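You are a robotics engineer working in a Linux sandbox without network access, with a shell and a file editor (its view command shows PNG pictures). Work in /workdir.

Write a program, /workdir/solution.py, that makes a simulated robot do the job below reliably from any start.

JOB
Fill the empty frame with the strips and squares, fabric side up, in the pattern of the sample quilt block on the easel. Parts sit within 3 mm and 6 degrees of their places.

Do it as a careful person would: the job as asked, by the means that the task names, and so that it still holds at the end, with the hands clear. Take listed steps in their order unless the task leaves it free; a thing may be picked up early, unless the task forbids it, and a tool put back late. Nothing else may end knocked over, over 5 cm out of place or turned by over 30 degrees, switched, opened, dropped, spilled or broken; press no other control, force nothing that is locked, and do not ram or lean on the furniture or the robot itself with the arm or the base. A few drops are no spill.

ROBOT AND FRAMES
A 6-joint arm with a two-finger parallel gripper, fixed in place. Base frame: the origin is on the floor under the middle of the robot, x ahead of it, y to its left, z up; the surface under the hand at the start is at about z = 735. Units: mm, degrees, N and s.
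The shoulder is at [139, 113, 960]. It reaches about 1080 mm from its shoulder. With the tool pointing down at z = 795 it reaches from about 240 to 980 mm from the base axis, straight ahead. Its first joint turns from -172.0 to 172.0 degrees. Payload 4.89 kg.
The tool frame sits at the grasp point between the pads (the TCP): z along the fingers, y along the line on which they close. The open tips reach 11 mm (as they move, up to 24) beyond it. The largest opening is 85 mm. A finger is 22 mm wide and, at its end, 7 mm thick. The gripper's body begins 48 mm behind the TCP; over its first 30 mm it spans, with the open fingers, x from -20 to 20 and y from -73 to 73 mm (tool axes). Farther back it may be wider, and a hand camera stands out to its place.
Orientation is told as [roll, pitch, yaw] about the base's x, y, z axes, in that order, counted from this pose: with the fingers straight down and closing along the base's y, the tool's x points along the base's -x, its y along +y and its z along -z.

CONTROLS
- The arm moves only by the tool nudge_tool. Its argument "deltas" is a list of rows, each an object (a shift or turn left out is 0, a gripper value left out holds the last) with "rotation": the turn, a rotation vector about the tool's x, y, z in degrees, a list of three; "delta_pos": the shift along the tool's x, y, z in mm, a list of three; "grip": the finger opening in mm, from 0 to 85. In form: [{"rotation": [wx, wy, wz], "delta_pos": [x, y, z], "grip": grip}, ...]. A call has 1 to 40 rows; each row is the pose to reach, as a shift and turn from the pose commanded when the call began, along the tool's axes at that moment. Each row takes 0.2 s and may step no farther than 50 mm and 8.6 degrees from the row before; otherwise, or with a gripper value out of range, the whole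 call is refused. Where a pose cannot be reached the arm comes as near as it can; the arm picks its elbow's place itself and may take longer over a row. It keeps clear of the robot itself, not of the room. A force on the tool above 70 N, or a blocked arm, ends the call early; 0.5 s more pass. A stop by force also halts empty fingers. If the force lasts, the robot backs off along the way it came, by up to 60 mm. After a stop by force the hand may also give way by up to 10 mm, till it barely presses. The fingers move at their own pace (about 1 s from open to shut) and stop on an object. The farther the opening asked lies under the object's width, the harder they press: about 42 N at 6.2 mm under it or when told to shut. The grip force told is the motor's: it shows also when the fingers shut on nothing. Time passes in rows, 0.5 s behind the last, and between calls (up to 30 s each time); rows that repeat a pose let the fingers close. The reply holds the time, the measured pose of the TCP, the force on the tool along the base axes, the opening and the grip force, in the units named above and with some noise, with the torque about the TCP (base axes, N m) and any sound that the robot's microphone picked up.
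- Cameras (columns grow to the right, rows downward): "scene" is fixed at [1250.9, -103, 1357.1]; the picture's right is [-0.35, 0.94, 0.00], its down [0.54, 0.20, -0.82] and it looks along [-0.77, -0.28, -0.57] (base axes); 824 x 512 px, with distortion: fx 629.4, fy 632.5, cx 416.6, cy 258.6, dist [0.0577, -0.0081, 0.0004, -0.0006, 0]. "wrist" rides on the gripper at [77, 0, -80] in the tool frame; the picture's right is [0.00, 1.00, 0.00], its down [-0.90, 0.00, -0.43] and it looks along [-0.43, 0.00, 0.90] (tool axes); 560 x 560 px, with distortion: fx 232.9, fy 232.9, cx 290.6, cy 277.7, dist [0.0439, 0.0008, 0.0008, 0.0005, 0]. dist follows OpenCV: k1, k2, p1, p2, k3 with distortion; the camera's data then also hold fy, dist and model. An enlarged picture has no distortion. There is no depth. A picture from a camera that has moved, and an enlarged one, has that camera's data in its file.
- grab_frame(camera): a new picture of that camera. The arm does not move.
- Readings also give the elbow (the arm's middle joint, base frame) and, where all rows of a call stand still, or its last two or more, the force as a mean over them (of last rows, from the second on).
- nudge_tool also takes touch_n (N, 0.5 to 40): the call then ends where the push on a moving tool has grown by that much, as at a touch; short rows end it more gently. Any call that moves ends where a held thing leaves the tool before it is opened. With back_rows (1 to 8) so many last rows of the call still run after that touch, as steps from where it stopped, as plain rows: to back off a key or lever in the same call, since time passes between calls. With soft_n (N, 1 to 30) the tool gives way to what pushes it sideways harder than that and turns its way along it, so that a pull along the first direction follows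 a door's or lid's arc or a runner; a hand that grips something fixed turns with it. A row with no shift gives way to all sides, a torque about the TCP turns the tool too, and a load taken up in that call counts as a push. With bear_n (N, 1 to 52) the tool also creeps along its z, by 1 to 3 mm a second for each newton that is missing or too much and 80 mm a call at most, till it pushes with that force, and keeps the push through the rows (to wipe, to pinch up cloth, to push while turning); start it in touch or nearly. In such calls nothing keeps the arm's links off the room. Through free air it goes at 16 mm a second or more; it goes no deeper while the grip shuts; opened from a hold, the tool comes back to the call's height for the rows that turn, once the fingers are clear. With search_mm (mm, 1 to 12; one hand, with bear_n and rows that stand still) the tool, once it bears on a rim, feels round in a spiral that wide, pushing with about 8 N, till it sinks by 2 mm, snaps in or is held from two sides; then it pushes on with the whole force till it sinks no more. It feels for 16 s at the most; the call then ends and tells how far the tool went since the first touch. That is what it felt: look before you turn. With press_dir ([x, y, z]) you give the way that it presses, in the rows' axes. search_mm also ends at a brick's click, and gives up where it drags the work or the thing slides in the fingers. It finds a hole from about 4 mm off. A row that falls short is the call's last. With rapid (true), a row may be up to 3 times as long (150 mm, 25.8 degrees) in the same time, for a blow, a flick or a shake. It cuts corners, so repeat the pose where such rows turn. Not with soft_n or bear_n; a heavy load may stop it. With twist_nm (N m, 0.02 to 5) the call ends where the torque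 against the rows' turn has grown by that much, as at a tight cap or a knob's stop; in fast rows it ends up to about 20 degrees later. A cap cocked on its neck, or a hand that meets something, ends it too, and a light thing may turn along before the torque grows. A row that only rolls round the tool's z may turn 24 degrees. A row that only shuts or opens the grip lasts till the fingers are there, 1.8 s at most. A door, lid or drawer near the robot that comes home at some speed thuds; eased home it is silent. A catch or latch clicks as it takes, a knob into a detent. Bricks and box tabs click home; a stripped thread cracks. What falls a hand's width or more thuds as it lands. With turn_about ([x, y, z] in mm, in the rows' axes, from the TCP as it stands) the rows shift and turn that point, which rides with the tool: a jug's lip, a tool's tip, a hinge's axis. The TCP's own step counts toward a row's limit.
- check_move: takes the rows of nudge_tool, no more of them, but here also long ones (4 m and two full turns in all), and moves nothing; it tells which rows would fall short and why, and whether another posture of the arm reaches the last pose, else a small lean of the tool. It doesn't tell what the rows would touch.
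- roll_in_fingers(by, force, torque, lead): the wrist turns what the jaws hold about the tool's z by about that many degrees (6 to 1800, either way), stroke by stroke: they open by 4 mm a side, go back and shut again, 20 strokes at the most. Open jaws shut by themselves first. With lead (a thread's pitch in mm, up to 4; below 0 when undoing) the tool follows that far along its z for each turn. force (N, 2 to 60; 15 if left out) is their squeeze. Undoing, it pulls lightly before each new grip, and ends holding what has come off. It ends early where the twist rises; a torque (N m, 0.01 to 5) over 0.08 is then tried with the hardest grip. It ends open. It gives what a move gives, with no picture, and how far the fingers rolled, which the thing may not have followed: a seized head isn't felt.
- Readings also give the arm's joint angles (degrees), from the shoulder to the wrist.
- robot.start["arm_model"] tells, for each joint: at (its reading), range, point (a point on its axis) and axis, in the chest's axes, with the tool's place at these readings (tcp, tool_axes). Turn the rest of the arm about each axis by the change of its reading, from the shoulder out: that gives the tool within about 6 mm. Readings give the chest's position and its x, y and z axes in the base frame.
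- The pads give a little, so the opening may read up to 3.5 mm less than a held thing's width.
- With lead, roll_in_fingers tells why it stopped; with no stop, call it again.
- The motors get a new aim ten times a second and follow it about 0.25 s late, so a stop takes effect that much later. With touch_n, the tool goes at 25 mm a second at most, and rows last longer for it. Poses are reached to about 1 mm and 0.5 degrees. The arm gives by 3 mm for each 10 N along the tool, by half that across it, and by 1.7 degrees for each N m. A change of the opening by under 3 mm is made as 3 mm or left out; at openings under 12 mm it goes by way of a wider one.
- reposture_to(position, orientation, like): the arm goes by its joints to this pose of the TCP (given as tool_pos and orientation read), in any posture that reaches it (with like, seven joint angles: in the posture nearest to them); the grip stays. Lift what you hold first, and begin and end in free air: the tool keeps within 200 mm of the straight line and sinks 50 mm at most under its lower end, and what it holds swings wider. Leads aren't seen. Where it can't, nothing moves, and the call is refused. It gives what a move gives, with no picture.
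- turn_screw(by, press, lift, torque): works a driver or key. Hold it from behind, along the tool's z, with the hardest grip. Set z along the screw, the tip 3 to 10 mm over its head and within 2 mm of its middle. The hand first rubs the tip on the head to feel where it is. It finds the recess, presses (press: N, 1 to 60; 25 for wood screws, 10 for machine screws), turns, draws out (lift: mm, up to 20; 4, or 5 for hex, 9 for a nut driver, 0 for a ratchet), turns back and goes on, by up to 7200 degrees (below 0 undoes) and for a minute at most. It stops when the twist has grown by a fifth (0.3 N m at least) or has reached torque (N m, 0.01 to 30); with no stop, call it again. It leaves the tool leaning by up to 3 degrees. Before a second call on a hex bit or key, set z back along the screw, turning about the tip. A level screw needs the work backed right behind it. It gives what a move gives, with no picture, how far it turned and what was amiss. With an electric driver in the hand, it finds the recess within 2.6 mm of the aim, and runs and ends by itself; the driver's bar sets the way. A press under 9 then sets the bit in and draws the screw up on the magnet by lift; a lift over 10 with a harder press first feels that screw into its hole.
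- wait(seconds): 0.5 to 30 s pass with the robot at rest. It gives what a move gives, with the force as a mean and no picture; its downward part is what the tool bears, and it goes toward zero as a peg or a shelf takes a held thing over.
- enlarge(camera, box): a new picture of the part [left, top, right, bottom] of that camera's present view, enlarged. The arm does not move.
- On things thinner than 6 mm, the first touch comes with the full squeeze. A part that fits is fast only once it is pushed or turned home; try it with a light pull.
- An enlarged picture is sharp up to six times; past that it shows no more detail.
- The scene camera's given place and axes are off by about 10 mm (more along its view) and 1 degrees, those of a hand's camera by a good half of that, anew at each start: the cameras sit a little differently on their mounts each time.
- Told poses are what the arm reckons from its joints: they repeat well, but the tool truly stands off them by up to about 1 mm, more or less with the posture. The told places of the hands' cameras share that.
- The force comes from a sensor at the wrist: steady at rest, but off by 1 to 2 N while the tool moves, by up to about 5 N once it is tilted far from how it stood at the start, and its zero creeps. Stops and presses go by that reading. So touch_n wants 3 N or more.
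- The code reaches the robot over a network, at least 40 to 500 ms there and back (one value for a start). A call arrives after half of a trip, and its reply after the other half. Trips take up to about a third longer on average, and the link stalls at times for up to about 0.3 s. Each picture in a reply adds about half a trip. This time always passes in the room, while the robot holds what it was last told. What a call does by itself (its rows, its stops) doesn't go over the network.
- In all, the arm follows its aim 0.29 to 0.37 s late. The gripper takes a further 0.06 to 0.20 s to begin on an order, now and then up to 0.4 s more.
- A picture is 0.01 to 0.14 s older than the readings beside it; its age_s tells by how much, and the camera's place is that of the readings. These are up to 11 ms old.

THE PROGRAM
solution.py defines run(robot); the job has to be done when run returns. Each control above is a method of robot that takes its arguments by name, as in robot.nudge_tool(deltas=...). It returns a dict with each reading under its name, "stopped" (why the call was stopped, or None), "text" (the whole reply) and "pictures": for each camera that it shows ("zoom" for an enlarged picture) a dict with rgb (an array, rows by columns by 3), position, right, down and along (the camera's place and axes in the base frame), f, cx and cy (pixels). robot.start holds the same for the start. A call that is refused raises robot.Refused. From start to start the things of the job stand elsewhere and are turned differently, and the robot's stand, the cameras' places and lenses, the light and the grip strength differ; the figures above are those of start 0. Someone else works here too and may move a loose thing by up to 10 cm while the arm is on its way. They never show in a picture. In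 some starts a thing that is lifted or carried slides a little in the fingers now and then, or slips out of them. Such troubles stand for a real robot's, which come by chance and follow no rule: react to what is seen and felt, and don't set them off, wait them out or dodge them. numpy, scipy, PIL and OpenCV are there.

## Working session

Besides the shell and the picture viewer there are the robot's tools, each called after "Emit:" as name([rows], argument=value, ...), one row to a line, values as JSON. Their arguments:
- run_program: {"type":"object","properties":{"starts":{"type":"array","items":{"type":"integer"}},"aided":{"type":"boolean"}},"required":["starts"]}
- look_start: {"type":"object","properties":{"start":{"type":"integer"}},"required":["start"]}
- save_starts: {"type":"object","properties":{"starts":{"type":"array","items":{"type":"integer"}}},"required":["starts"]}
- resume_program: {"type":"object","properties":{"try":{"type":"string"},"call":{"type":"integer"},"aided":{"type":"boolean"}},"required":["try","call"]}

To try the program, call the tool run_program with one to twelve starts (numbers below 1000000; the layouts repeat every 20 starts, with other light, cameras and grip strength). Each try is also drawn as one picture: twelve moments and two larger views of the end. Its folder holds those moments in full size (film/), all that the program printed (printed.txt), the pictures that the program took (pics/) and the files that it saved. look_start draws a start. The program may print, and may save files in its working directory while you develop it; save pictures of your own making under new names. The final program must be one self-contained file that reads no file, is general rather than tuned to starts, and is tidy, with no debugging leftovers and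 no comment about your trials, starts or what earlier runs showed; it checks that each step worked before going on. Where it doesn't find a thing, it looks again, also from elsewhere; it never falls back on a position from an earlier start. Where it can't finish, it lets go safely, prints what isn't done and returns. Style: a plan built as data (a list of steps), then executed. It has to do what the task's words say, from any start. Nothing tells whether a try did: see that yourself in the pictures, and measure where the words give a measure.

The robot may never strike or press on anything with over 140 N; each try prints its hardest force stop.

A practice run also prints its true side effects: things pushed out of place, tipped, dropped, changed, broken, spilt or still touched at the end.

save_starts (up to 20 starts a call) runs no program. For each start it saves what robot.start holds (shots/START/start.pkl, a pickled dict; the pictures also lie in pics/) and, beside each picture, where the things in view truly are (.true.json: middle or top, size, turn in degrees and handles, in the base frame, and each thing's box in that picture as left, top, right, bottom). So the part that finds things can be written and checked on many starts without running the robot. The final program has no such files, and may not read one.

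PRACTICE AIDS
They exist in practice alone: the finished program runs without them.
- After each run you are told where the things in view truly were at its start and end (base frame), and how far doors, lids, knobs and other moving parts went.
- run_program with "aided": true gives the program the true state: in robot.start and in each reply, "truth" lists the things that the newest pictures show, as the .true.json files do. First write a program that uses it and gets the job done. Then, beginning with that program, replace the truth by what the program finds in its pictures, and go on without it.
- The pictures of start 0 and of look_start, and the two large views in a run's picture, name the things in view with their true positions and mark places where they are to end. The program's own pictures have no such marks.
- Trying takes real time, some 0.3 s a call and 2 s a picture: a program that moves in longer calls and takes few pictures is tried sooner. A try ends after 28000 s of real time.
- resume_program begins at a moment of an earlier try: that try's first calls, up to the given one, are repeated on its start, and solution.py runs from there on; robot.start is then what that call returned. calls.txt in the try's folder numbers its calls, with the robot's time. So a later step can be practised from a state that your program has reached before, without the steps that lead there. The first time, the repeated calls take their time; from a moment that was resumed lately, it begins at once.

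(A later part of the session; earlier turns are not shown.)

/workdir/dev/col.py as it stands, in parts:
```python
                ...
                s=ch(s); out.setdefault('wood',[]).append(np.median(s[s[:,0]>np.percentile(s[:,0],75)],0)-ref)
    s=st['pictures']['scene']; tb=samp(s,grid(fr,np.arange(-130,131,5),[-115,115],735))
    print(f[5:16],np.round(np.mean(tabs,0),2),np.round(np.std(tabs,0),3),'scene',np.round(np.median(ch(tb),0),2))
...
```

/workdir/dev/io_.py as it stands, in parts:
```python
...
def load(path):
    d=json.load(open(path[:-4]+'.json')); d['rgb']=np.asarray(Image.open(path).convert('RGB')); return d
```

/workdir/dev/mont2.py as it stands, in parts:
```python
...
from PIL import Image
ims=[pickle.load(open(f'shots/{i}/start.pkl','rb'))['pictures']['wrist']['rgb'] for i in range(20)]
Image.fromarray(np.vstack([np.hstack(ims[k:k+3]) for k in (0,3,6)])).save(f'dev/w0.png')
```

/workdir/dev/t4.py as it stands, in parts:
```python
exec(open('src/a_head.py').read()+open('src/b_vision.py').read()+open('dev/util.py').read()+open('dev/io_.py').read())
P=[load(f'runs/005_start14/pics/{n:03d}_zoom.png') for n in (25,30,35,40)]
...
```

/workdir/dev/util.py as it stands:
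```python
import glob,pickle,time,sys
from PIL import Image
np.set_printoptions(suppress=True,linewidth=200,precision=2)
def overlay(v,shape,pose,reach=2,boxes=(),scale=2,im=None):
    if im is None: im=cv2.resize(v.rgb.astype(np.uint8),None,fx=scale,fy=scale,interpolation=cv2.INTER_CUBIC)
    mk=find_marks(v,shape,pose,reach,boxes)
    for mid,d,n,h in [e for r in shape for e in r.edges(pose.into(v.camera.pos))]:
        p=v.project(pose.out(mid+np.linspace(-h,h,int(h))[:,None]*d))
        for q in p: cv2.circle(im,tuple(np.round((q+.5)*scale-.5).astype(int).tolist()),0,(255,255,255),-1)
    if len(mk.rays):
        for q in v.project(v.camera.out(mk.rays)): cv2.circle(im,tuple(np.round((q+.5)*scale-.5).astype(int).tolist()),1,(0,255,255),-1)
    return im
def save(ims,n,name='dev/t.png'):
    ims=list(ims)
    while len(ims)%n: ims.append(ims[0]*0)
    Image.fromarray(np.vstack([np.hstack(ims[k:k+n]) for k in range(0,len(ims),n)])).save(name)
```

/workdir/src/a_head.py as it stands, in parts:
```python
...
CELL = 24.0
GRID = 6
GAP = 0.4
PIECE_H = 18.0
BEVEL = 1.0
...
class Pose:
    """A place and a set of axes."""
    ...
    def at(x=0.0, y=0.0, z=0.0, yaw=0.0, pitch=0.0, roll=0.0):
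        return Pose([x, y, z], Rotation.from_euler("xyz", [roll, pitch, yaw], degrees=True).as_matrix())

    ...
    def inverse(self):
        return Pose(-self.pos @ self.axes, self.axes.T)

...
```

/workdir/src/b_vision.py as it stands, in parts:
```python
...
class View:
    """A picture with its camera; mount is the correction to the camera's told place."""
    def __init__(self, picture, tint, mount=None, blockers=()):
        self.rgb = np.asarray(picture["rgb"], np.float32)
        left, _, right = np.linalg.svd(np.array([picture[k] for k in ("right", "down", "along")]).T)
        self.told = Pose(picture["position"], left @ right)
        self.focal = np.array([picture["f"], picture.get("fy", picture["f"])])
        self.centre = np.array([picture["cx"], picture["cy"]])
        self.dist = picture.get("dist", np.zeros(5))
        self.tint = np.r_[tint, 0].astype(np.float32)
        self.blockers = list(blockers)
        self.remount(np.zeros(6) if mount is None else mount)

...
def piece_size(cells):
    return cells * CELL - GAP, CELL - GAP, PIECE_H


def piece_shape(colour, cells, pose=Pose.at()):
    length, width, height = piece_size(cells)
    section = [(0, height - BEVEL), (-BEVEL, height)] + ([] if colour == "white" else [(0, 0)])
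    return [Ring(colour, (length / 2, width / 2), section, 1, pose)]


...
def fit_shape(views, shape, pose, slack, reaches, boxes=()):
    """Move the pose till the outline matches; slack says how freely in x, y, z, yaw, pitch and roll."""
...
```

View /workdir/dev/t2.png

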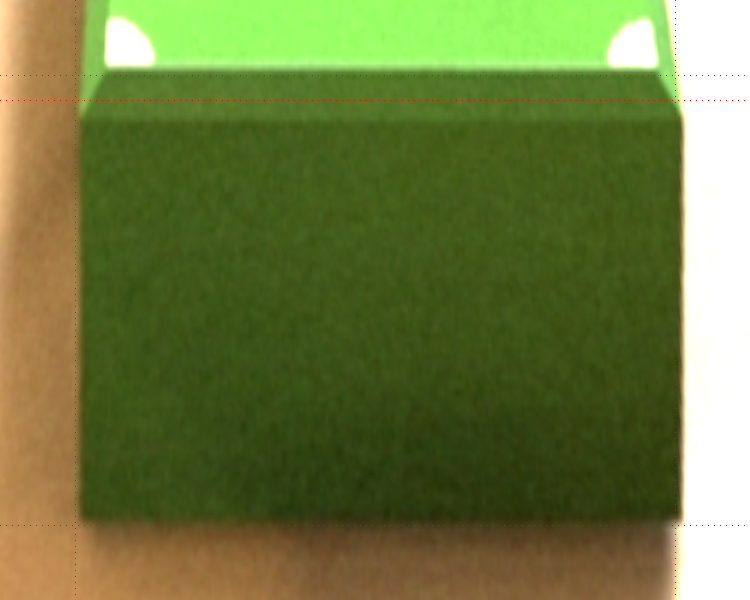

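```bash
cd /workdir; sed -i 's/^GAP = 0.4\n//' src/a_head.py; python3 - <<'E'
s=open('src/a_head.py').read(); s=s.replace("GAP = 0.4\n",""); open('src/a_head.py','w').write(s)
s=open('src/b_vision.py').read()
s=s.replace("return cells * CELL - GAP, CELL - GAP, PIECE_H","return cells * CELL, CELL, PIECE_H").replace('else [(0, 0)])','else [(0, BEVEL)])')
open('src/b_vision.py','w').write(s)
import pickle,json,numpy as np
for i in range(20):
    d=pickle.load(open(f'shots/{i}/start.pkl','rb')); m=d['arm_model']; P=np.array(m['point']); 
    t=json.load(open(f'shots/{i}/pics/000_scene.true.json'))['things']
    ax=np.array(m['axis'][1]); 
    def pl(v): return np.linalg.norm(v-ax*(v@ax))
    r=[(round(np.hypot(x['centre'][0]-P[0,0],x['centre'][1]-P[0,1])),x['name']) for x in t if 'sample' not in x['name'] and 'tea l' not in x['name']]
    s=d['pictures']['scene']; hit=s['position']+s['along']*(735-s['position'][2])/s['along'][2]
    fr=[x for x in t if 'frame' in x['name']][0]
    print(i,P[0],round(pl(P[3]-P[1])),round(pl(P[4]-P[3])),round((np.array(m['tcp'])-P[0])@ax),round(P[5,2]-m['tcp'][2]),m['range'][0],m['range'][6],max(r),min(r),'axis hit - frame',np.round(hit[:2]-fr['centre'][:2]))
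E
cat > dev/t5.py <<'E'
exec(open('src/a_head.py').read()+open('src/b_vision.py').read()+open('dev/util.py').read())
cal=pickle.load(open('dev/cal.pkl','rb'))
ims=[]
cells={('pink',6):(60,0,90),('yellow',5):(-12,60,0),('purple',5):(-60,-12,90),('green',4):(0,-60,0),('orange',4):(36,0,90),('pink',3):(-12,36,0),('blue',3):(-36,-12,90),('teal',2):(0,-36,0),('yellow',2):(12,0,90)}
S=[r for (c,n),(x,y,a) in cells.items() for r in piece_shape(c,n,Pose.at(x,y,-18,a))]
for f in list(cal):
    st,T,log=pickle.load(open(f,'rb')); tint,m,p,a=cal[f]
    s=T.get('quilt block sample'); l=[l for l in log if l[0]=='sample']
    if not l: continue
    v=View(l[0][1],tint,m); E=Pose.at(*s['centre'][:2],735,s['yaw'])
    B=E*Pose.at(0,0,113,0,0,60)
    fit=fit_shape([v],S,B,(20,20,20,5,5,5),(12,8,5,3,2,1.5))
    d=E.inverse()*fit.pose
    print(f[14:16],d.pos,Rotation.from_matrix(d.axes).as_euler('xyz',degrees=True),round(fit.share,2))
    ims.append(overlay(v,S,fit.pose,scale=.75))
save(ims,4)
E
python3 dev/t5.py
```

```text
0 [60.  0.  0.] 425 392 134 242 [-170.0, 170.0] [-175.0, 175.0] (945, 'white square') (438, 'yellow short strip') axis hit - frame [-95.  24.]
1 [60.  0.  0.] 425 392 134 242 [-170.0, 170.0] [-175.0, 175.0] (856, 'teal short strip') (356, 'yellow long strip') axis hit - frame [-48.  74.]
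2 [60.  0.  0.] 425 392 134 242 [-170.0, 170.0] [-175.0, 175.0] (857, 'teal short strip') (454, 'yellow long strip') axis hit - frame [-82. -29.]
3 [60.  0.  0.] 425 392 134 242 [-170.0, 170.0] [-175.0, 175.0] (923, 'white square') (466, 'green strip') axis hit - frame [-140.   15.]
4 [60.  0.  0.] 425 392 134 242 [-170.0, 170.0] [-175.0, 175.0] (822, 'teal short strip') (368, 'green strip') axis hit - frame [-89. -83.]
5 [60.  0.  0.] 425 392 134 242 [-170.0, 170.0] [-175.0, 175.0] (798, 'pink short strip') (316, 'green strip') axis hit - frame [ -25. -106.]
6 [60.  0.  0.] 425 392 134 242 [-170.0, 170.0] [-175.0, 175.0] (837, 'purple long strip') (393, 'blue short strip') axis hit - frame [-145.  113.]
7 [60.  0.  0.] 425 392 134 242 [-170.0, 170.0] [-175.0, 175.0] (852, 'white square') (391, 'green strip') axis hit - frame [-97. -19.]
8 [60.  0.  0.] 425 392 134 242 [-170.0, 170.0] [-175.0, 175.0] (797, 'yellow short strip') (386, 'yellow long strip') axis hit - frame [-29.  -7.]
9 [60.  0.  0.] 425 392 134 242 [-170.0, 170.0] [-175.0, 175.0] (817, 'pink short strip') (340, 'green strip') axis hit - frame [-43.  31.]
10 [60.  0.  0.] 425 392 134 242 [-170.0, 170.0] [-175.0, 175.0] (846, 'pink short strip') (459, 'yellow short strip') axis hit - frame [-149.  -19.]
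11 [60.  0.  0.] 425 392 134 242 [-170.0, 170.0] [-175.0, 175.0] (921, 'pink short strip') (506, 'yellow long strip') axis hit - frame [91. -6.]
12 [60.  0.  0.] 425 392 134 242 [-170.0, 170.0] [-175.0, 175.0] (828, 'yellow short strip') (315, 'green strip') axis hit - frame [  5. -66.]
13 [60.  0.  0.] 425 392 134 242 [-170.0, 170.0] [-175.0, 175.0] (848, 'teal short strip') (377, 'green strip') axis hit - frame [-86.  31.]
14 [60.  0.  0.] 425 392 134 242 [-170.0, 170.0] [-175.0, 175.0] (803, 'white square') (354, 'yellow long strip') axis hit - frame [-81.  18.]
15 [60.  0.  0.] 425 392 134 242 [-170.0, 170.0] [-175.0, 175.0] (955, 'white square') (491, 'green strip') axis hit - frame [ -52. -115.]
16 [60.  0.  0.] 425 392 134 242 [-170.0, 170.0] [-175.0, 175.0] (998, 'orange strip') (543, 'yellow short strip') axis hit - frame [129.  41.]
17 [60.  0.  0.] 425 392 134 242 [-170.0, 170.0] [-175.0, 175.0] (825, 'pink long strip') (363, 'green strip') axis hit - frame [  65. -136.]
18 [60.  0.  0.] 425 392 134 242 [-170.0, 170.0] [-175.0, 175.0] (915, 'teal short strip') (412, 'green strip') axis hit - frame [-110.  -25.]
19 [60.  0.  0.] 425 392 134 242 [-170.0, 170.0] [-175.0, 175.0] (846, 'red square') (453, 'green strip') axis hit - frame [-88. -20.]
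20 [  3.91 -30.88 121.18] [ 65.32  -4.   -10.52] 0.23
21 [  0.33 -27.9  122.03] [60.45  0.37 -0.29] 0.48
22 [ -1.19 -26.61 122.63] [59.4  -1.16 -2.06] 0.49
25 [  0.45 -28.46 123.07] [60.09  0.35  0.65] 0.44
26 [  0.11 -27.52 122.2 ] [61.06  0.72  1.55] 0.44
28 [ -0.1  -28.6  121.87] [59.13 -1.11 -2.03] 0.49
30 [ -0.11 -27.07 122.09] [60.16 -1.05 -2.83] 0.49
31 [ -2.65 -28.54 122.66] [57.59  9.02 10.33] 0.28
32 [  0.44 -26.27 122.2 ] [60.05  0.77  0.5 ] 0.5
33 [  0.66 -26.44 122.68] [59.84  1.05  0.89] 0.43
36 [ -2.88 -22.19 119.86] [68.77  5.65 20.64] 0.26
37 [ -1.49 -27.57 121.93] [59.79 -1.24 -1.34] 0.48
```

```bash
cd /workdir && ls . src dev runs | head -100 && cat src/a_head.py
```

```text
.:
dev
pics
runs
shots
solution.py
src
start0

dev:
cal.pkl
col.py
io_.py
lib0.py
m0.png
m1.png
m2.png
m3.png
meas.py
mont.py
mont2.py
show.py
t.png
t2.png
t2.py
t3.py
t4.py
t5.py
t_cal.py
tile.py
util.py
w0.png

runs:
002_start14
003_start14
004_start14
005_start14
006_start14
007_start20
007_start21
008_start22
008_start23
008_start25
008_start26
008_start28
008_start30
008_start31
008_start32
008_start33
008_start36
008_start37
008_start38

src:
a_head.py
b_vision.py
"""Fill the empty frame with the strips and squares in the pattern of the sample block."""
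import heapq
from dataclasses import dataclass

import cv2
import numpy as np
from scipy.ndimage import gaussian_filter1d
from scipy.optimize import least_squares
from scipy.spatial.transform import Rotation

# The kit, in mm.
CELL = 24.0
GRID = 6
PIECE_H = 18.0
BEVEL = 1.0
FRAME_OUT = 84.5
FRAME_IN = 72.5
FRAME_BEVEL = 1.5
FLOOR_H = 11.0
WALL_H = 19.0
TABLE_Z = 735.0
KIT = [("red", 1), ("white", 1), ("yellow", 2), ("teal", 2), ("blue", 3), ("pink", 3),
       ("orange", 4), ("green", 4), ("purple", 5), ("yellow", 5), ("pink", 6)]

# Tints are (log R/G, log G/B), counted from the tint of the table top.
TABLE_TINT = np.array([0.21, 0.32])
TINTS = {"red": (0.97, -0.31), "white": (-0.15, -0.26), "yellow": (0.01, 0.86),
         "teal": (-1.17, -0.29), "blue": (-0.57, -0.74), "pink": (0.33, -0.50),
         "orange": (0.42, 0.40), "green": (-0.64, 0.49), "purple": (0.28, -0.75),
         "wood": (0.15, 0.18)}

UP = np.array([0.0, 0.0, 1.0])


def wrap(angle, period=360.0):
    return (angle + period / 2) % period - period / 2


def heading(yaw):
    return np.array([np.cos(np.radians(yaw)), np.sin(np.radians(yaw)), 0.0])


def bearing(vector):
    return np.degrees(np.arctan2(vector[1], vector[0]))


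class Pose:
    """A place and a set of axes."""

    def __init__(self, pos, axes):
        self.pos, self.axes = np.array(pos, float), np.array(axes, float)

    @staticmethod
    def at(x=0.0, y=0.0, z=0.0, yaw=0.0, pitch=0.0, roll=0.0):
        return Pose([x, y, z], Rotation.from_euler("xyz", [roll, pitch, yaw], degrees=True).as_matrix())

    def __mul__(self, other):
        return Pose(self.out(other.pos), self.axes @ other.axes)

    def inverse(self):
        return Pose(-self.pos @ self.axes, self.axes.T)

    def out(self, points):
        return np.asarray(points) @ self.axes.T + self.pos

    def into(self, points):
        return (np.asarray(points) - self.pos) @ self.axes

    def shifted(self, shift):
        return Pose(self.pos + shift, self.axes)

    @property
    def yaw(self):
        return bearing(self.axes[:, 0])

    @property
    def tilt(self):
        return np.degrees(np.arccos(np.clip(self.axes[2, 2], -1, 1)))


@dataclass
class Box:
    """A block that stands on the origin of its pose."""
    pose: Pose
    length: float
    width: float
    height: float

    def crossed(self, eye, points):
        """Whether the block lies between the eye and each of the points."""
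        start = self.pose.into(eye)
        way = self.pose.into(points) - start
        way = np.where(np.abs(way) < 1e-9, 1e-9, way)
        low = (np.array([-self.length / 2, -self.width / 2, 0]) - start) / way
        high = (np.array([self.length / 2, self.width / 2, self.height]) - start) / way
        enter, leave = np.minimum(low, high).max(-1), np.maximum(low, high).min(-1)
        return (enter < leave) & (enter < 1) & (leave > 0)

    def distance(self, points):
        local = self.pose.into(points) - UP * self.height / 2
        over = np.abs(local) - np.array([self.length, self.width, self.height]) / 2
        return np.linalg.norm(np.maximum(over, 0), axis=-1) + np.minimum(over.max(-1), 0)
```

```bash
cd /workdir && cat src/b_vision.py
```

```text
def tint_of(rgb):
    """Tint and log brightness of colours."""
    log = np.log(rgb + 4.0)
    return np.stack([log[..., 0] - log[..., 1], log[..., 1] - log[..., 2], log.mean(-1)], -1)


def table_tint(rgb):
    """The commonest wood-like tint in the middle of a picture."""
    rows, cols = rgb.shape[:2]
    part = cv2.blur(rgb[rows // 8:rows * 7 // 8, cols // 6:cols * 5 // 6].astype(np.float32), (5, 5))
    tints = tint_of(part[::3, ::3]).reshape(-1, 3)
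    tints = tints[tints[:, 2] > np.percentile(tints[:, 2], 45), :2]
    mode = TABLE_TINT
    for reach in (0.2, 0.12, 0.08, 0.05, 0.05, 0.04):
        near = np.linalg.norm(tints - mode, axis=1) < reach
        if near.any():
            mode = np.median(tints[near], axis=0)
    return mode


def likeness(tints, colour):
    """About 1 where the tint is that of the colour, 0 on the table and on other colours."""
    aim = np.array(TINTS[colour], np.float32)
    size = float(np.hypot(*aim))
    along = (tints[..., 0] * aim[0] + tints[..., 1] * aim[1]) / size ** 2
    across = np.abs(tints[..., 0] * aim[1] - tints[..., 1] * aim[0])/ size
    off = np.maximum(across - 0.07 - 0.2 * size * np.maximum(along, 0), 0) / (0.3 * size + 0.05)
    if colour in ("wood", "white"):
        off = off + np.maximum(along - 2.2, 0)
    return np.clip(np.minimum(along, 1) - off, -0.3, 1)


class View:
    """A picture with its camera; mount is the correction to the camera's told place."""

    def __init__(self, picture, tint, mount=None, blockers=()):
        self.rgb = np.asarray(picture["rgb"], np.float32)
        left, _, right = np.linalg.svd(np.array([picture[k] for k in ("right", "down", "along")]).T)
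        self.told = Pose(picture["position"], left @ right)
        self.focal = np.array([picture["f"], picture.get("fy", picture["f"])])
        self.centre = np.array([picture["cx"], picture["cy"]])
        self.dist = picture.get("dist", np.zeros(5))
        self.tint = np.r_[tint, 0].astype(np.float32)
        self.blockers = list(blockers)
        self.remount(np.zeros(6) if mount is None else mount)

    def remount(self, mount):
        self.camera = self.told * Pose.at(*mount)

    def project(self, points):
        local = self.camera.into(points)
        depth = np.maximum(local[..., 2], 1e-3)
        x, y = np.clip(local[..., 0] / depth, -3, 3), np.clip(local[..., 1] / depth, -3, 3)
        k1, k2, p1, p2, k3 = self.dist
        r2 = x * x + y * y
        gain = 1 + np.minimum(r2, 3) * (k1 + np.minimum(r2, 3) * (k2 + np.minimum(r2, 3) * k3))
        return np.stack([x * gain + 2 * p1 * x * y + p2 * (r2 + 2 * x * x),
                         y * gain + 2 * p2 * x * y + p1 * (r2 + 2 * y * y)], -1) * self.focal + self.centre

    def colours(self, points):
        """The colours at a two-dimensional array of points, and which of them are in the picture."""
        pixels = self.project(points).astype(np.float32)
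        inside = ((pixels >= 0) & (pixels <= np.array(self.rgb.shape[1::-1]) - 1)).all(-1)
        return cv2.remap(self.rgb, pixels, None, cv2.INTER_LINEAR, borderMode=cv2.BORDER_REPLICATE), inside

    def tints(self, rgb):
        return tint_of(rgb) - self.tint

    def hidden(self, points, boxes=()):
        hidden = np.zeros(points.shape[:-1], bool)
        for box in [*self.blockers, *boxes]:
            hidden |= box.crossed(self.camera.pos, points)
        return hidden

    def plan(self, middle, reach, step):
        """Tints on a level square round the middle (rows along y), and where they are valid."""
        ticks = np.arange(-reach, reach + step / 2, step)
        points = middle + np.stack([*np.meshgrid(ticks, ticks), np.zeros((len(ticks),) * 2)], -1)
        rgb, inside = self.colours(points)
        return self.tints(cv2.GaussianBlur(rgb, (0, 0), 0.7)), inside & ~self.hidden(points)


@dataclass
class Ring:
    """Four edges round a pose, with their cross-section (offset, height), facing out (1) or in (-1).

    Inside lies the named colour or, with None, a plain face that is told by its own colour.
    """
    colour: str
    halves: tuple
    section: list
    facing: int = 1
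    pose: Pose = Pose.at()

    def edges(self, eye):
        """The outline as seen from the eye: (middle, direction, outward normal, half length) each."""
        eye = self.pose.into(eye)
        for side in range(4):
            normal, half = heading(90 * side), self.halves[side % 2]
            offset, z = max(self.section,
                            key=lambda c: self.facing * (half + c[0] - eye @ normal) / (eye[2] - c[1]))
            yield (self.pose.out(normal * (half + offset) + UP * z), self.pose.axes @ heading(90 * side + 90),
                   self.pose.axes @ normal * self.facing, self.halves[1 - side % 2])


def piece_size(cells):
    return cells * CELL, CELL, PIECE_H


def piece_shape(colour, cells, pose=Pose.at()):
    length, width, height = piece_size(cells)
    section = [(0, height - BEVEL), (-BEVEL, height)] + ([] if colour == "white" else [(0, BEVEL)])
    return [Ring(colour, (length / 2, width / 2), section, 1, pose)]


def frame_shape():
    return [Ring(None, (FRAME_OUT,) * 2, [(0, WALL_H)]),
            Ring("wood", (FRAME_IN,) * 2, [(0, FLOOR_H), (0, WALL_H - FRAME_BEVEL)], -1)]


@dataclass
class Marks:
    """Outline points found in a view: their rays in the camera's axes and their edges on the shape."""
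    rays: np.ndarray
    points: np.ndarray
    directions: np.ndarray
    normals: np.ndarray
    edge: np.ndarray
    sought: np.ndarray

    def misses(self, camera, pose):
        """How far each ray passes outside its edge, in mm."""
        local = pose.inverse() * camera
        across = np.cross(self.rays @ local.axes.T, self.directions)
        across /= np.linalg.norm(across, axis=1, keepdims=True)
        across *= np.sign(np.sum(across * self.normals, 1, keepdims=True))
        return np.sum((local.pos - self.points) * across, 1)


def colour_ends(rgb, tints, colour, offsets):
    """For each line of samples, the offset where the colour ends and whether that is clear."""
    if colour is None:
        apart = (tints - tints[:, :4].mean(1, keepdims=True)) * np.array([2.5, 2.5, 1.0])
        level = -np.tanh(np.linalg.norm(apart, axis=-1) / 0.35)
    elif colour == "white":
        level = 0.5 * likeness(tints, colour) + tints[..., 2]
    else:
        level = likeness(tints, colour)
    fall = -gaussian_filter1d(level, 2.0, axis=1, order=1) * 5
    weighed = fall * np.exp(-0.5 * (offsets / offsets[-1]) ** 2)
    rows, best = np.arange(len(rgb)), weighed[:, 5:-5].argmax(1) + 5
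    clear = (fall[rows, best] > 0.15) & (fall[rows, best] >= 0.97 * np.maximum(fall[rows, best - 1], fall[rows, best + 1]))
    sharp = np.linalg.norm(gaussian_filter1d(rgb, 1.2, axis=1, order=1), axis=-1)
    best += np.array([sharp[rows, best + k] for k in range(-2, 3)]).argmax(0) - 2
    before, peak, after = (sharp[rows, best + k] for k in (-1, 0, 1))
    between = np.clip((before - after) / np.minimum(2 * (before - 2 * peak + after), -1e-6), -0.5, 0.5)
    return offsets[best] + between * (offsets[1] - offsets[0]), clear


def find_marks(view, shape, pose, reach, boxes=()):
    """Look along the outline, within reach of it, for the places where the shape's colour ends."""
    eye = pose.into(view.camera.pos)
    found, sought = [], []
    for ring in shape:
        for middle, direction, normal, half in ring.edges(eye):
            step = max(np.linalg.norm(eye - middle) / view.focal[0] / 2, reach / 30)
            offsets = np.arange(-int(reach / step) - 6, int(reach / step) + 7) * step
            span = half - min(3 + reach / 2, half / 2)
            points = middle + np.linspace(-span, span, int(np.clip(span, 8, 40)))[:, None] * direction
            comb = offsets[:, None] * normal + np.linspace(-1, 1, 5)[:, None, None] * direction
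            rgb, inside = view.colours(pose.out(points[:, None] + comb.reshape(-1, 3)))
            rgb = rgb.reshape(len(points), 5, -1, 3).mean(1)
            offset, clear = colour_ends(rgb, view.tints(rgb), ring.colour, offsets)
            visible = inside.all(1) & ~view.hidden(pose.out(points + UP * 0.6), boxes)
            if ring.colour is None:
                visible &= ~view.hidden(pose.out(points + offsets[0] * normal + UP * 0.6), boxes)
            rays = view.camera.into(pose.out(points + offset[:, None] * normal))
            found += [(rays[i], points[i], direction, normal, len(sought)) for i in np.flatnonzero(visible & clear)]
            sought.append(visible.sum())
    columns = [np.array([f[k] for f in found]).reshape(-1, 3) for k in range(4)]
    return Marks(*columns, np.array([f[4] for f in found], int), np.array(sought))


def soften(misses, scale):
    """Residuals whose squares add up to a loss that discounts outliers."""
    return np.sign(misses) * np.sqrt(np.log1p((misses / scale) ** 2))


@dataclass
class Fit:
    pose: Pose
    hits: np.ndarray
    sought: np.ndarray

    @property
    def share(self):
        return self.hits.sum() / max(self.sought.sum(), 1)

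    @property
    def seen(self):
        """Which edges were really found."""
        return (self.hits >= 3) & (self.hits >= 0.3 * self.sought)


def fit_shape(views, shape, pose, slack, reaches, boxes=()):
    """Move the pose till the outline matches; slack says how freely in x, y, z, yaw, pitch and roll."""
    slack = np.array(slack, float)
    free = slack > 0

    def moved(values):
        change = np.zeros(6)
        change[free] = values
        return pose * Pose.at(*change)

    values = np.zeros(free.sum())
    for reach in reaches:
        marks = [find_marks(view, shape, moved(values), reach, boxes) for view in views]

        def residuals(trial):
            there = moved(trial)
            misses = [m.misses(view.camera, there) for m, view in zip(marks, views)]
            return np.r_[soften(np.concatenate(misses), reach / 5), trial / slack[free]]

        values = least_squares(residuals, values, method="lm", max_nfev=80).x
    pose, hits = moved(values), 0
    for m, view in zip(marks, views):
        close = np.abs(m.misses(view.camera, pose)) < reaches[-1] / 2.5
        hits = hits + np.bincount(m.edge[close], minlength=len(m.sought))
    return Fit(pose, hits, sum(m.sought for m in marks))


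def band_means(image, valid, angle, step):
    """Turn a plan by the angle; gives a function for means over rectangles, and the map back."""
    size = len(image)
    turn = cv2.getRotationMatrix2D(((size - 1) / 2,) * 2, float(angle), 1.0)
    both = cv2.warpAffine(np.dstack([image * valid, valid]).astype(np.float32), turn, (size, size))
    filtered = {}

    def mean(x, y, length, width, unseen):
        key = (int(length / step) | 1, int(width / step) | 1)
        if key not in filtered:
            filtered[key] = cv2.blur(both, key, borderType=cv2.BORDER_CONSTANT)
        moved = np.roll(filtered[key], (-round(y / step), -round(x / step)), (0, 1))
        return moved[..., 0] + (1 - moved[..., 1]) * unseen

    return mean


def best_places(score_at, angles, middle, reach, step, count, apart):
    """The best (score, pose) pairs, some way apart, of a score that is given on turned plans."""
    peaks = []
    for angle in angles:
        score = score_at(angle)
        for _ in range(count):
            row, col = np.unravel_index(score.argmax(), score.shape)
            peaks.append((float(score[row, col]), Pose.at(*middle, angle) * Pose.at(col * step - reach, row * step - reach)))
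            cv2.circle(score, (int(col), int(row)), int(apart / step), -9.0, -1)
    kept = []
    for score, pose in sorted(peaks, key=lambda peak: -peak[0]):
        if all(np.linalg.norm(pose.pos - other.pos) > apart for _, other in kept):
            kept.append((score, pose))
    return kept[:count]


def search_frame(view, middle, reach):
    """The likeliest place of the frame near the middle (a point on the table), with its score."""
    step = 2.0
    tints, valid = view.plan(middle + UP * (WALL_H - 2), reach, step)
    wood = np.clip(likeness(tints, "wood"), 0, 1)
    wall = (FRAME_IN + FRAME_OUT) / 2

    def score_at(angle):
        mean = band_means(wood, valid, angle, step)
        sides = []
        for x, y in ((1, 0), (0, 1), (-1, 0), (0, -1)):
            size = (6, 130) if x else (130, 6)
            inner, band, outer = (mean(x * r, y * r, *size, 0.3) for r in (wall - 16, wall, wall + 16))
            sides.append(band - (inner + outer) / 2)
        return (np.mean(sides, 0) + np.min(sides, 0)) / 2

    return best_places(score_at, np.arange(0, 90, 3), middle, reach, step, 1, 50)[0]


def calibrate(views, frame):
    """The hand camera's mount and the frame's pose, from views of the frame at several yaws."""
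    shape, values = frame_shape(), np.zeros(11)
    slack = np.array([6, 6, 10, 0.02, 1, 1, 30, 30, 10, 0.3, 0.3])

    def moved(trial):
        return frame * Pose.at(trial[6], trial[7], 0, *trial[8:])

    fits = []
    for view in views:
        start = search_frame(view, frame.pos, 140)[1]
        start = start * Pose.at(yaw=90 * round((frame.yaw - start.yaw) / 90))
        start = fit_shape([view], shape[1:], start, (9, 9, 12, 2, 0.3, 0.3), (8, 5, 3)).pose
        fits.append(fit_shape([view], shape, start, (9, 9, 12, 2, 1, 1), (3, 2, 1.5)))
    shape = shape[:1]
    marks = [find_marks(view, shape, fit.pose, 1.5) for view, fit in zip(views, fits)]
    for scale in (20, 3, 0.6, 0.3):
        def residuals(trial):
            mount, there = Pose.at(*trial[:6]), moved(trial)
            misses = [m.misses(view.told * mount, there) for m, view in zip(marks, views)]
            return np.r_[soften(np.concatenate(misses), scale), trial / slack * 0.1 / scale]

        values = least_squares(residuals, values, method="lm").x
    misses = [m.misses(view.told * Pose.at(*values[:6]), moved(values)) for m, view in zip(marks, views)]
    share = min(np.sum(np.abs(miss) < 1.0) / max(m.sought.sum(), 1) for miss, m in zip(misses, marks))
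    return values[:6], moved(values), share
```

```bash
cd /workdir && cat solution.py; cat dev/util.py dev/io_.py dev/tile.py dev/t_cal.py dev/t5.py
```

```text
import numpy as np, pickle
from scipy.spatial.transform import Rotation as Rot
R0=np.diag([-1.,1,-1])
def rot(yaw,pitch=0,roll=0): return Rot.from_euler('xyz',[roll,pitch,yaw],degrees=True).as_matrix()@R0
def wrap(a,p=360): return (a+p/2)%p-p/2
class Arm:
    def __init__(s,robot):
        s.r=robot; s.last=robot.start
        s.p=np.array(robot.start['tool_pos'],float); s.yaw=robot.start['orientation'][2]; s.pitch=0
    def go(s,p,yaw=None,pitch=0,grip=None,step=40,hold=0,tag='',**kw):
        p=np.array(p,float); yaw=s.yaw if yaw is None else yaw
        R=rot(s.yaw,s.pitch)
        n=int(max(1,np.ceil(np.linalg.norm(p-s.p)/step),np.ceil((abs(yaw-s.yaw)+abs(pitch-s.pitch))/8)))
        rows=[]
        for k in list(range(1,n+1))+[n]*hold:
            t=k/n
            rows.append(dict(delta_pos=(R.T@(p-s.p)*t).tolist(),rotation=Rot.from_matrix(R.T@rot(s.yaw+(yaw-s.yaw)*t,s.pitch+(pitch-s.pitch)*t)).as_rotvec(degrees=True).tolist()))
        if grip is not None:
            for r in rows: r['grip']=grip
        r=s.last=s.r.nudge_tool(deltas=rows,**kw)
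        m=np.array(r['tool_pos'])
        if 0: print('GO',tag,r['time'],np.round(p,2),round(yaw,2),'err',np.round(m-p,1),r['orientation'],'F',r.get('mean force',r['ft_force']),r['moment'],'op',r['opening'],r['finger_force'],r['stopped'] or '', r.get('heard',''))
        if r['stopped']: s.p=m
        else: s.p=p
        s.yaw=yaw; s.pitch=pitch
        assert np.linalg.norm(m-s.p)<8 and abs(wrap(r['orientation'][2]-yaw))<3
        return r
def run(robot):
    import json
    a=Arm(robot); log=[]
    T={t['name']:t for t in robot.start['truth']}
    def snap(tag,box=None):
        r=robot.grab_frame(camera='wrist') if box is None else robot.enlarge(camera='wrist',box=box)
        for t in r['truth']: T[t['name']]=t
        log.append((tag,r['pictures']['wrist' if box is None else 'zoom'],a.last['tool_pos'],a.last['opening'],r['truth']))
    def j1(p): return np.degrees(np.arctan2(p[1],p[0]-60)-np.arcsin(134.3/np.hypot(p[0]-60,p[1])))
    f=np.array(T['empty frame']['centre'])
    a.go(np.r_[a.p[:2],1060],grip=85)
    j=j1(f)
    a.go(np.r_[f[:2],1050],j)
    for d in (-135,-45,45,135):
        a.go(np.r_[f[:2],1050],j+d); snap('survey')
    a.go(np.r_[f[:2],850])
    for d in (135,45,-45,-135):
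        a.go(np.r_[f[:2],850],j+d); snap('calib',[110,90,470,450])
    s=T.get('quilt block sample')
    if s:
        sc=np.array(s['centre']); n=f[:2]-sc[:2]; n/=np.linalg.norm(n)
        y=j+wrap(np.degrees(np.arctan2(-n[1],-n[0]))-j)
        y=np.clip(y,j-160,j+160)
        a.go(np.r_[f[:2],960])
        a.go(np.r_[sc[:2]+n*200,960],y)
        a.go(np.r_[sc[:2]+n*200,960],y,pitch=-30); snap('sample',[170,140,410,380])
        a.go(np.r_[sc[:2]+n*200,980],y)
    rng=np.random.default_rng(int(robot.start['pictures']['scene']['f']*10+f[0]))
    names=[n for n in T if 'strip' in n or 'square' in n]
    names=['white square']+[n for n in rng.permutation(names) if n!='white square'][:4]
    for n in names:
        if n not in T: continue
        c=np.array(T[n]['centre']); 
        if s and np.linalg.norm(c[:2]-sc[:2])<220: continue
        y=j1(c)+wrap(T[n]['yaw']-j1(c),180)
        a.go(np.r_[a.p[:2],980]); a.go(np.r_[c[:2],980],y,grip=45); a.go(np.r_[c[:2],815],y); snap('hover '+n,[130,110,450,430])
    pickle.dump((robot.start,T,log),open('data.pkl','wb'))
import glob,pickle,time,sys
from PIL import Image
np.set_printoptions(suppress=True,linewidth=200,precision=2)
def overlay(v,shape,pose,reach=2,boxes=(),scale=2,im=None):
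    if im is None: im=cv2.resize(v.rgb.astype(np.uint8),None,fx=scale,fy=scale,interpolation=cv2.INTER_CUBIC)
    mk=find_marks(v,shape,pose,reach,boxes)
    for mid,d,n,h in [e for r in shape for e in r.edges(pose.into(v.camera.pos))]:
        p=v.project(pose.out(mid+np.linspace(-h,h,int(h))[:,None]*d))
        for q in p: cv2.circle(im,tuple(np.round((q+.5)*scale-.5).astype(int).tolist()),0,(255,255,255),-1)
    if len(mk.rays):
        for q in v.project(v.camera.out(mk.rays)): cv2.circle(im,tuple(np.round((q+.5)*scale-.5).astype(int).tolist()),1,(0,255,255),-1)
    return im
def save(ims,n,name='dev/t.png'):
    ims=list(ims)
    while len(ims)%n: ims.append(ims[0]*0)
    Image.fromarray(np.vstack([np.hstack(ims[k:k+n]) for k in range(0,len(ims),n)])).save(name)
import json,numpy as np
from PIL import Image
def load(path):
    d=json.load(open(path[:-4]+'.json')); d['rgb']=np.asarray(Image.open(path).convert('RGB')); return d
import sys,numpy as np
from PIL import Image
out,n=sys.argv[1],int(sys.argv[2]); ims=[Image.open(f).convert('RGB') for f in sys.argv[3:]]
w=max(i.width for i in ims);h=max(i.height for i in ims)
M=Image.new('RGB',(w*n,h*((len(ims)+n-1)//n)))
for k,i in enumerate(ims): M.paste(i,(k%n*w,k//n*h))
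M.save(out)
import glob,pickle,time
exec(open('src/a_head.py').read()+open('src/b_vision.py').read())
np.set_printoptions(suppress=True,linewidth=200,precision=2)
cal={}
for f in sorted(glob.glob('runs/00[78]*/data.pkl')):
    st,T,log=pickle.load(open(f,'rb'))
    fr=T['empty frame']
    tint=np.median([table_tint(l[1]['rgb']) for l in log if l[0]=='survey'],0)
    t0=time.time()
    v=View(log[0][1],tint)
    sc,p=search_frame(v,np.r_[fr['centre'][:2],735.],250)
    views=[View(l[1],tint) for l in log if l[0]=='calib']
    m,F,share=calibrate(views,p)
    ee=[]
    for v in views:
        v.remount(m); mk=find_marks(v,frame_shape(),F,1.5); ms=mk.misses(v.camera,F)
        ee.append([np.median(ms[mk.edge==k]) if (mk.edge==k).any() else np.nan for k in range(8)])
    ee=np.array(ee)
    print(f[9:16],tint,round(sc,2),m,F.pos[:2]-fr['centre'][:2],round(wrap(F.yaw-fr['yaw'],90),2),round(share,2),np.nanmean(ee[:,:4]).round(2),np.nanmean(ee[:,4:]).round(2),np.nanstd(ee).round(2),round(time.time()-t0,1))
    cal[f]=(tint,m,F.pos,F.axes)
print(ee)
pickle.dump(cal,open('dev/cal.pkl','wb'))
exec(open('src/a_head.py').read()+open('src/b_vision.py').read()+open('dev/util.py').read())
cal=pickle.load(open('dev/cal.pkl','rb'))
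ims=[]
cells={('pink',6):(60,0,90),('yellow',5):(-12,60,0),('purple',5):(-60,-12,90),('green',4):(0,-60,0),('orange',4):(36,0,90),('pink',3):(-12,36,0),('blue',3):(-36,-12,90),('teal',2):(0,-36,0),('yellow',2):(12,0,90)}
S=[r for (c,n),(x,y,a) in cells.items() for r in piece_shape(c,n,Pose.at(x,y,-18,a))]
for f in list(cal):
    st,T,log=pickle.load(open(f,'rb')); tint,m,p,a=cal[f]
    s=T.get('quilt block sample'); l=[l for l in log if l[0]=='sample']
    if not l: continue
    v=View(l[0][1],tint,m); E=Pose.at(*s['centre'][:2],735,s['yaw'])
    B=E*Pose.at(0,0,113,0,0,60)
    fit=fit_shape([v],S,B,(20,20,20,5,5,5),(12,8,5,3,2,1.5))
    d=E.inverse()*fit.pose
    print(f[14:16],d.pos,Rotation.from_matrix(d.axes).as_euler('xyz',degrees=True),round(fit.share,2))
    ims.append(overlay(v,S,fit.pose,scale=.75))
save(ims,4)
```

View /workdir/start0/pics/000_scene.png

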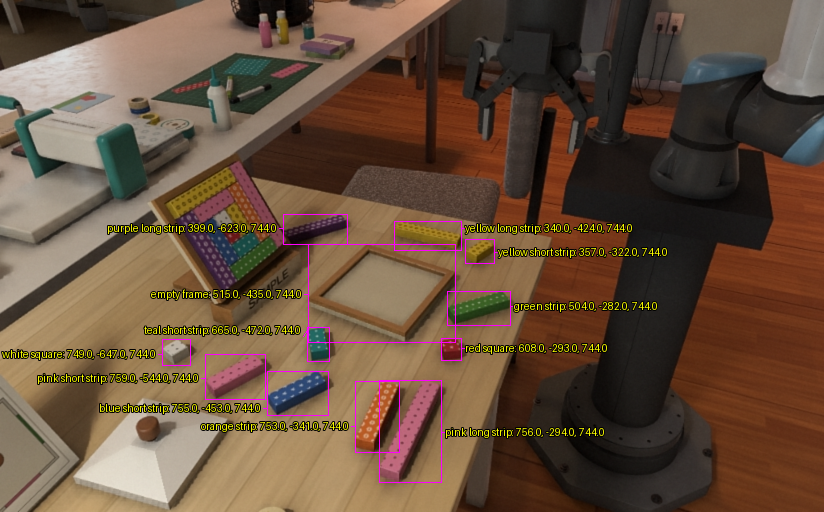

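```bash
cd /workdir && ls runs/008_start22 runs/008_start22/pics && python3 - <<'E'
import pickle,numpy as np
st,T,log=pickle.load(open('runs/008_start22/data.pkl','rb'))
print(st.keys())
print(st['arm_model'])
for k,v in T.items(): print(k,v)
print({k:v for k,v in st['pictures']['wrist'].items() if k!='rgb'})
print({k:v for k,v in log[5][1].items() if k!='rgb'})
E
python3 dev/tile.py dev/t.png 3 $(ls runs/008_start22/pics/*wrist.png | head -5) $(ls runs/008_start22/pics/*zoom.png | sed -n 5p)
```

```text
runs/008_start22:
calls.txt
data.pkl
film
film.png
pics
printed.txt
solution.py

runs/008_start22/pics:
000_scene.json
000_scene.png
000_wrist.json
000_wrist.png
005_wrist.json
005_wrist.png
007_wrist.json
007_wrist.png
010_wrist.json
010_wrist.png
012_wrist.json
012_wrist.png
016_zoom.json
016_zoom.png
018_zoom.json
018_zoom.png
021_zoom.json
021_zoom.png
023_zoom.json
023_zoom.png
028_zoom.json
028_zoom.png
034_zoom.json
034_zoom.png
039_zoom.json
039_zoom.png
dict_keys(['stopped', 'text', 'time', 'tool_pos', 'orientation', 'ft_force', 'moment', 'opening', 'finger_force', 'joint angles', 'elbow', 'chest position', 'chest axes', 'truth', 'pictures', 'arm_model'])
{'at': [-23.52, 10.49, 0.0, 100.52, 111.02, 90.0, -23.61], 'range': [[-170.0, 170.0], [-95.0, 112.0], [0.0, 0.0], [2.0, 164.0], [-66.0, 273.0], [-170.0, 170.0], [-175.0, 175.0]], 'point': [[60.0, 0.0, 0.0], [115.1, 126.5, 0.0], [115.1, 126.5, 0.0], [133.7, -24.5, 417.9], [469.3, -170.5, 277.4], [520.0, -54.0, 277.4], [611.7, -93.9, 177.4]], 'axis': [[0.0, 0.0, 1.0], [0.399, 0.9169, 0.0], [0.0, 0.0, 0.0], [0.399, 0.9169, 0.0], [-0.399, -0.9169, 0.0], [-0.9169, 0.399, -0.0001], [0.0001, -0.0001, -1.0]], 'slides': [False, False, False, False, False, False, False], 'tcp': [611.7, -94.0, 35.3], 'tool_axes': [[-1.0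, -0.0017, -0.0001], [-0.0017, 1.0, -0.0001], [0.0001, -0.0001, -1.0]]}
empty frame {'name': 'empty frame', 'centre': [439.0, -411.0, 744.0], 'size': [169.0, 169.0, 19.0], 'yaw': 93.0, 'tilt': 0, 'foot_top_z': [735.0, 754.0]}
red square {'name': 'red square', 'centre': [304.0, -504.0, 744.0], 'size': [24.0, 24.0, 18.0], 'yaw': -143.0, 'tilt': 0, 'foot_top_z': [735.0, 753.0]}
white square {'name': 'white square', 'centre': [443.0, -542.0, 744.0], 'size': [24.0, 24.0, 18.0], 'yaw': -51.0, 'tilt': 0, 'foot_top_z': [735.0, 753.0]}
yellow short strip {'name': 'yellow short strip', 'centre': [375.0, -540.0, 744.0], 'size': [48.0, 24.0, 18.0], 'yaw': 147.0, 'tilt': 0, 'foot_top_z': [735.0, 753.0]}
teal short strip {'name': 'teal short strip', 'centre': [630.0, -640.0, 744.0], 'size': [48.0, 24.0, 18.0], 'yaw': -102.0, 'tilt': 0, 'foot_top_z': [735.0, 753.0]}
blue short strip {'name': 'blue short strip', 'centre': [518.0, -575.0, 744.0], 'size': [72.0, 24.0, 18.0], 'yaw': -99.0, 'tilt': 0, 'foot_top_z': [735.0, 753.0]}
pink short strip {'name': 'pink short strip', 'centre': [617.0, -558.0, 744.0], 'size': [72.0, 24.0, 18.0], 'yaw': -103.0, 'tilt': 0, 'foot_top_z': [735.0, 753.0]}
orange strip {'name': 'orange strip', 'centre': [652.0, -337.0, 744.0], 'size': [96.0, 24.0, 18.0], 'yaw': 0.0, 'tilt': 0, 'foot_top_z': [735.0, 753.0]}
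green strip {'name': 'green strip', 'centre': [216.0, -489.0, 744.0], 'size': [96.0, 24.0, 18.0], 'yaw': 30.0, 'tilt': 0, 'foot_top_z': [735.0, 753.0]}
purple long strip {'name': 'purple long strip', 'centre': [266.0, -592.0, 744.0], 'size': [120.0, 24.0, 18.0], 'yaw': 49.0, 'tilt': 0, 'foot_top_z': [735.0, 753.0]}
yellow long strip {'name': 'yellow long strip', 'centre': [252.0, -411.0, 744.0], 'size': [120.0, 24.0, 18.0], 'yaw': 164.0, 'tilt': 0, 'foot_top_z': [735.0, 753.0]}
pink long strip {'name': 'pink long strip', 'centre': [623.0, -435.0, 744.0], 'size': [144.0, 24.0, 18.0], 'yaw': -179.0, 'tilt': 0, 'foot_top_z': [735.0, 753.0]}
quilt block sample {'name': 'quilt block sample', 'centre': [423.0, -727.0, 830.0], 'size': [170.0, 152.0, 190.0], 'yaw': -178.0, 'tilt': 0, 'foot_top_z': [735.0, 925.0]}
battery tea light {'name': 'battery tea light', 'centre': [830.0, -435.0, 753.0], 'size': [38.0, 38.0, 36.0], 'yaw': -180.0, 'tilt': 0, 'foot_top_z': [735.0, 771.0]}
lantern roof {'name': 'lantern roof', 'centre': [790.0, -615.0, 761.0], 'size': [119.0, 119.0, 52.0], 'yaw': -176.0, 'tilt': 0, 'foot_top_z': [735.0, 787.0]}
lantern base {'name': 'lantern base', 'centre': [1030.0, -485.0, 747.0], 'size': [128.0, 128.0, 24.0], 'yaw': 180.0, 'tilt': 0, 'foot_top_z': [735.0, 759.0]}
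{'position': array([ 534.8,  -94.5, 1075.5]), 'right': array([-1.3e-03,  1.0e+00,  8.0e-04]), 'down': array([9.027e-01, 8.000e-04, 4.303e-01]), 'along': array([ 0.4303,  0.0013, -0.9027]), 'f': 232.9, 'cx': 290.6, 'cy': 277.7, 'fy': 232.9, 'dist': array([0.0439, 0.0008, 0.0008, 0.0005, 0.    ]), 'model': 'radial', 'age_s': 0.077}
{'position': array([ 365.6, -388.6,  930.5]), 'right': array([ 0.2827,  0.9592, -0.0024]), 'down': array([ 0.8665, -0.2543,  0.4296]), 'along': array([ 0.4115, -0.1236, -0.903 ]), 'f': 371.3, 'cx': 281.1, 'cy': 291.7, 'age_s': 0.091}
```

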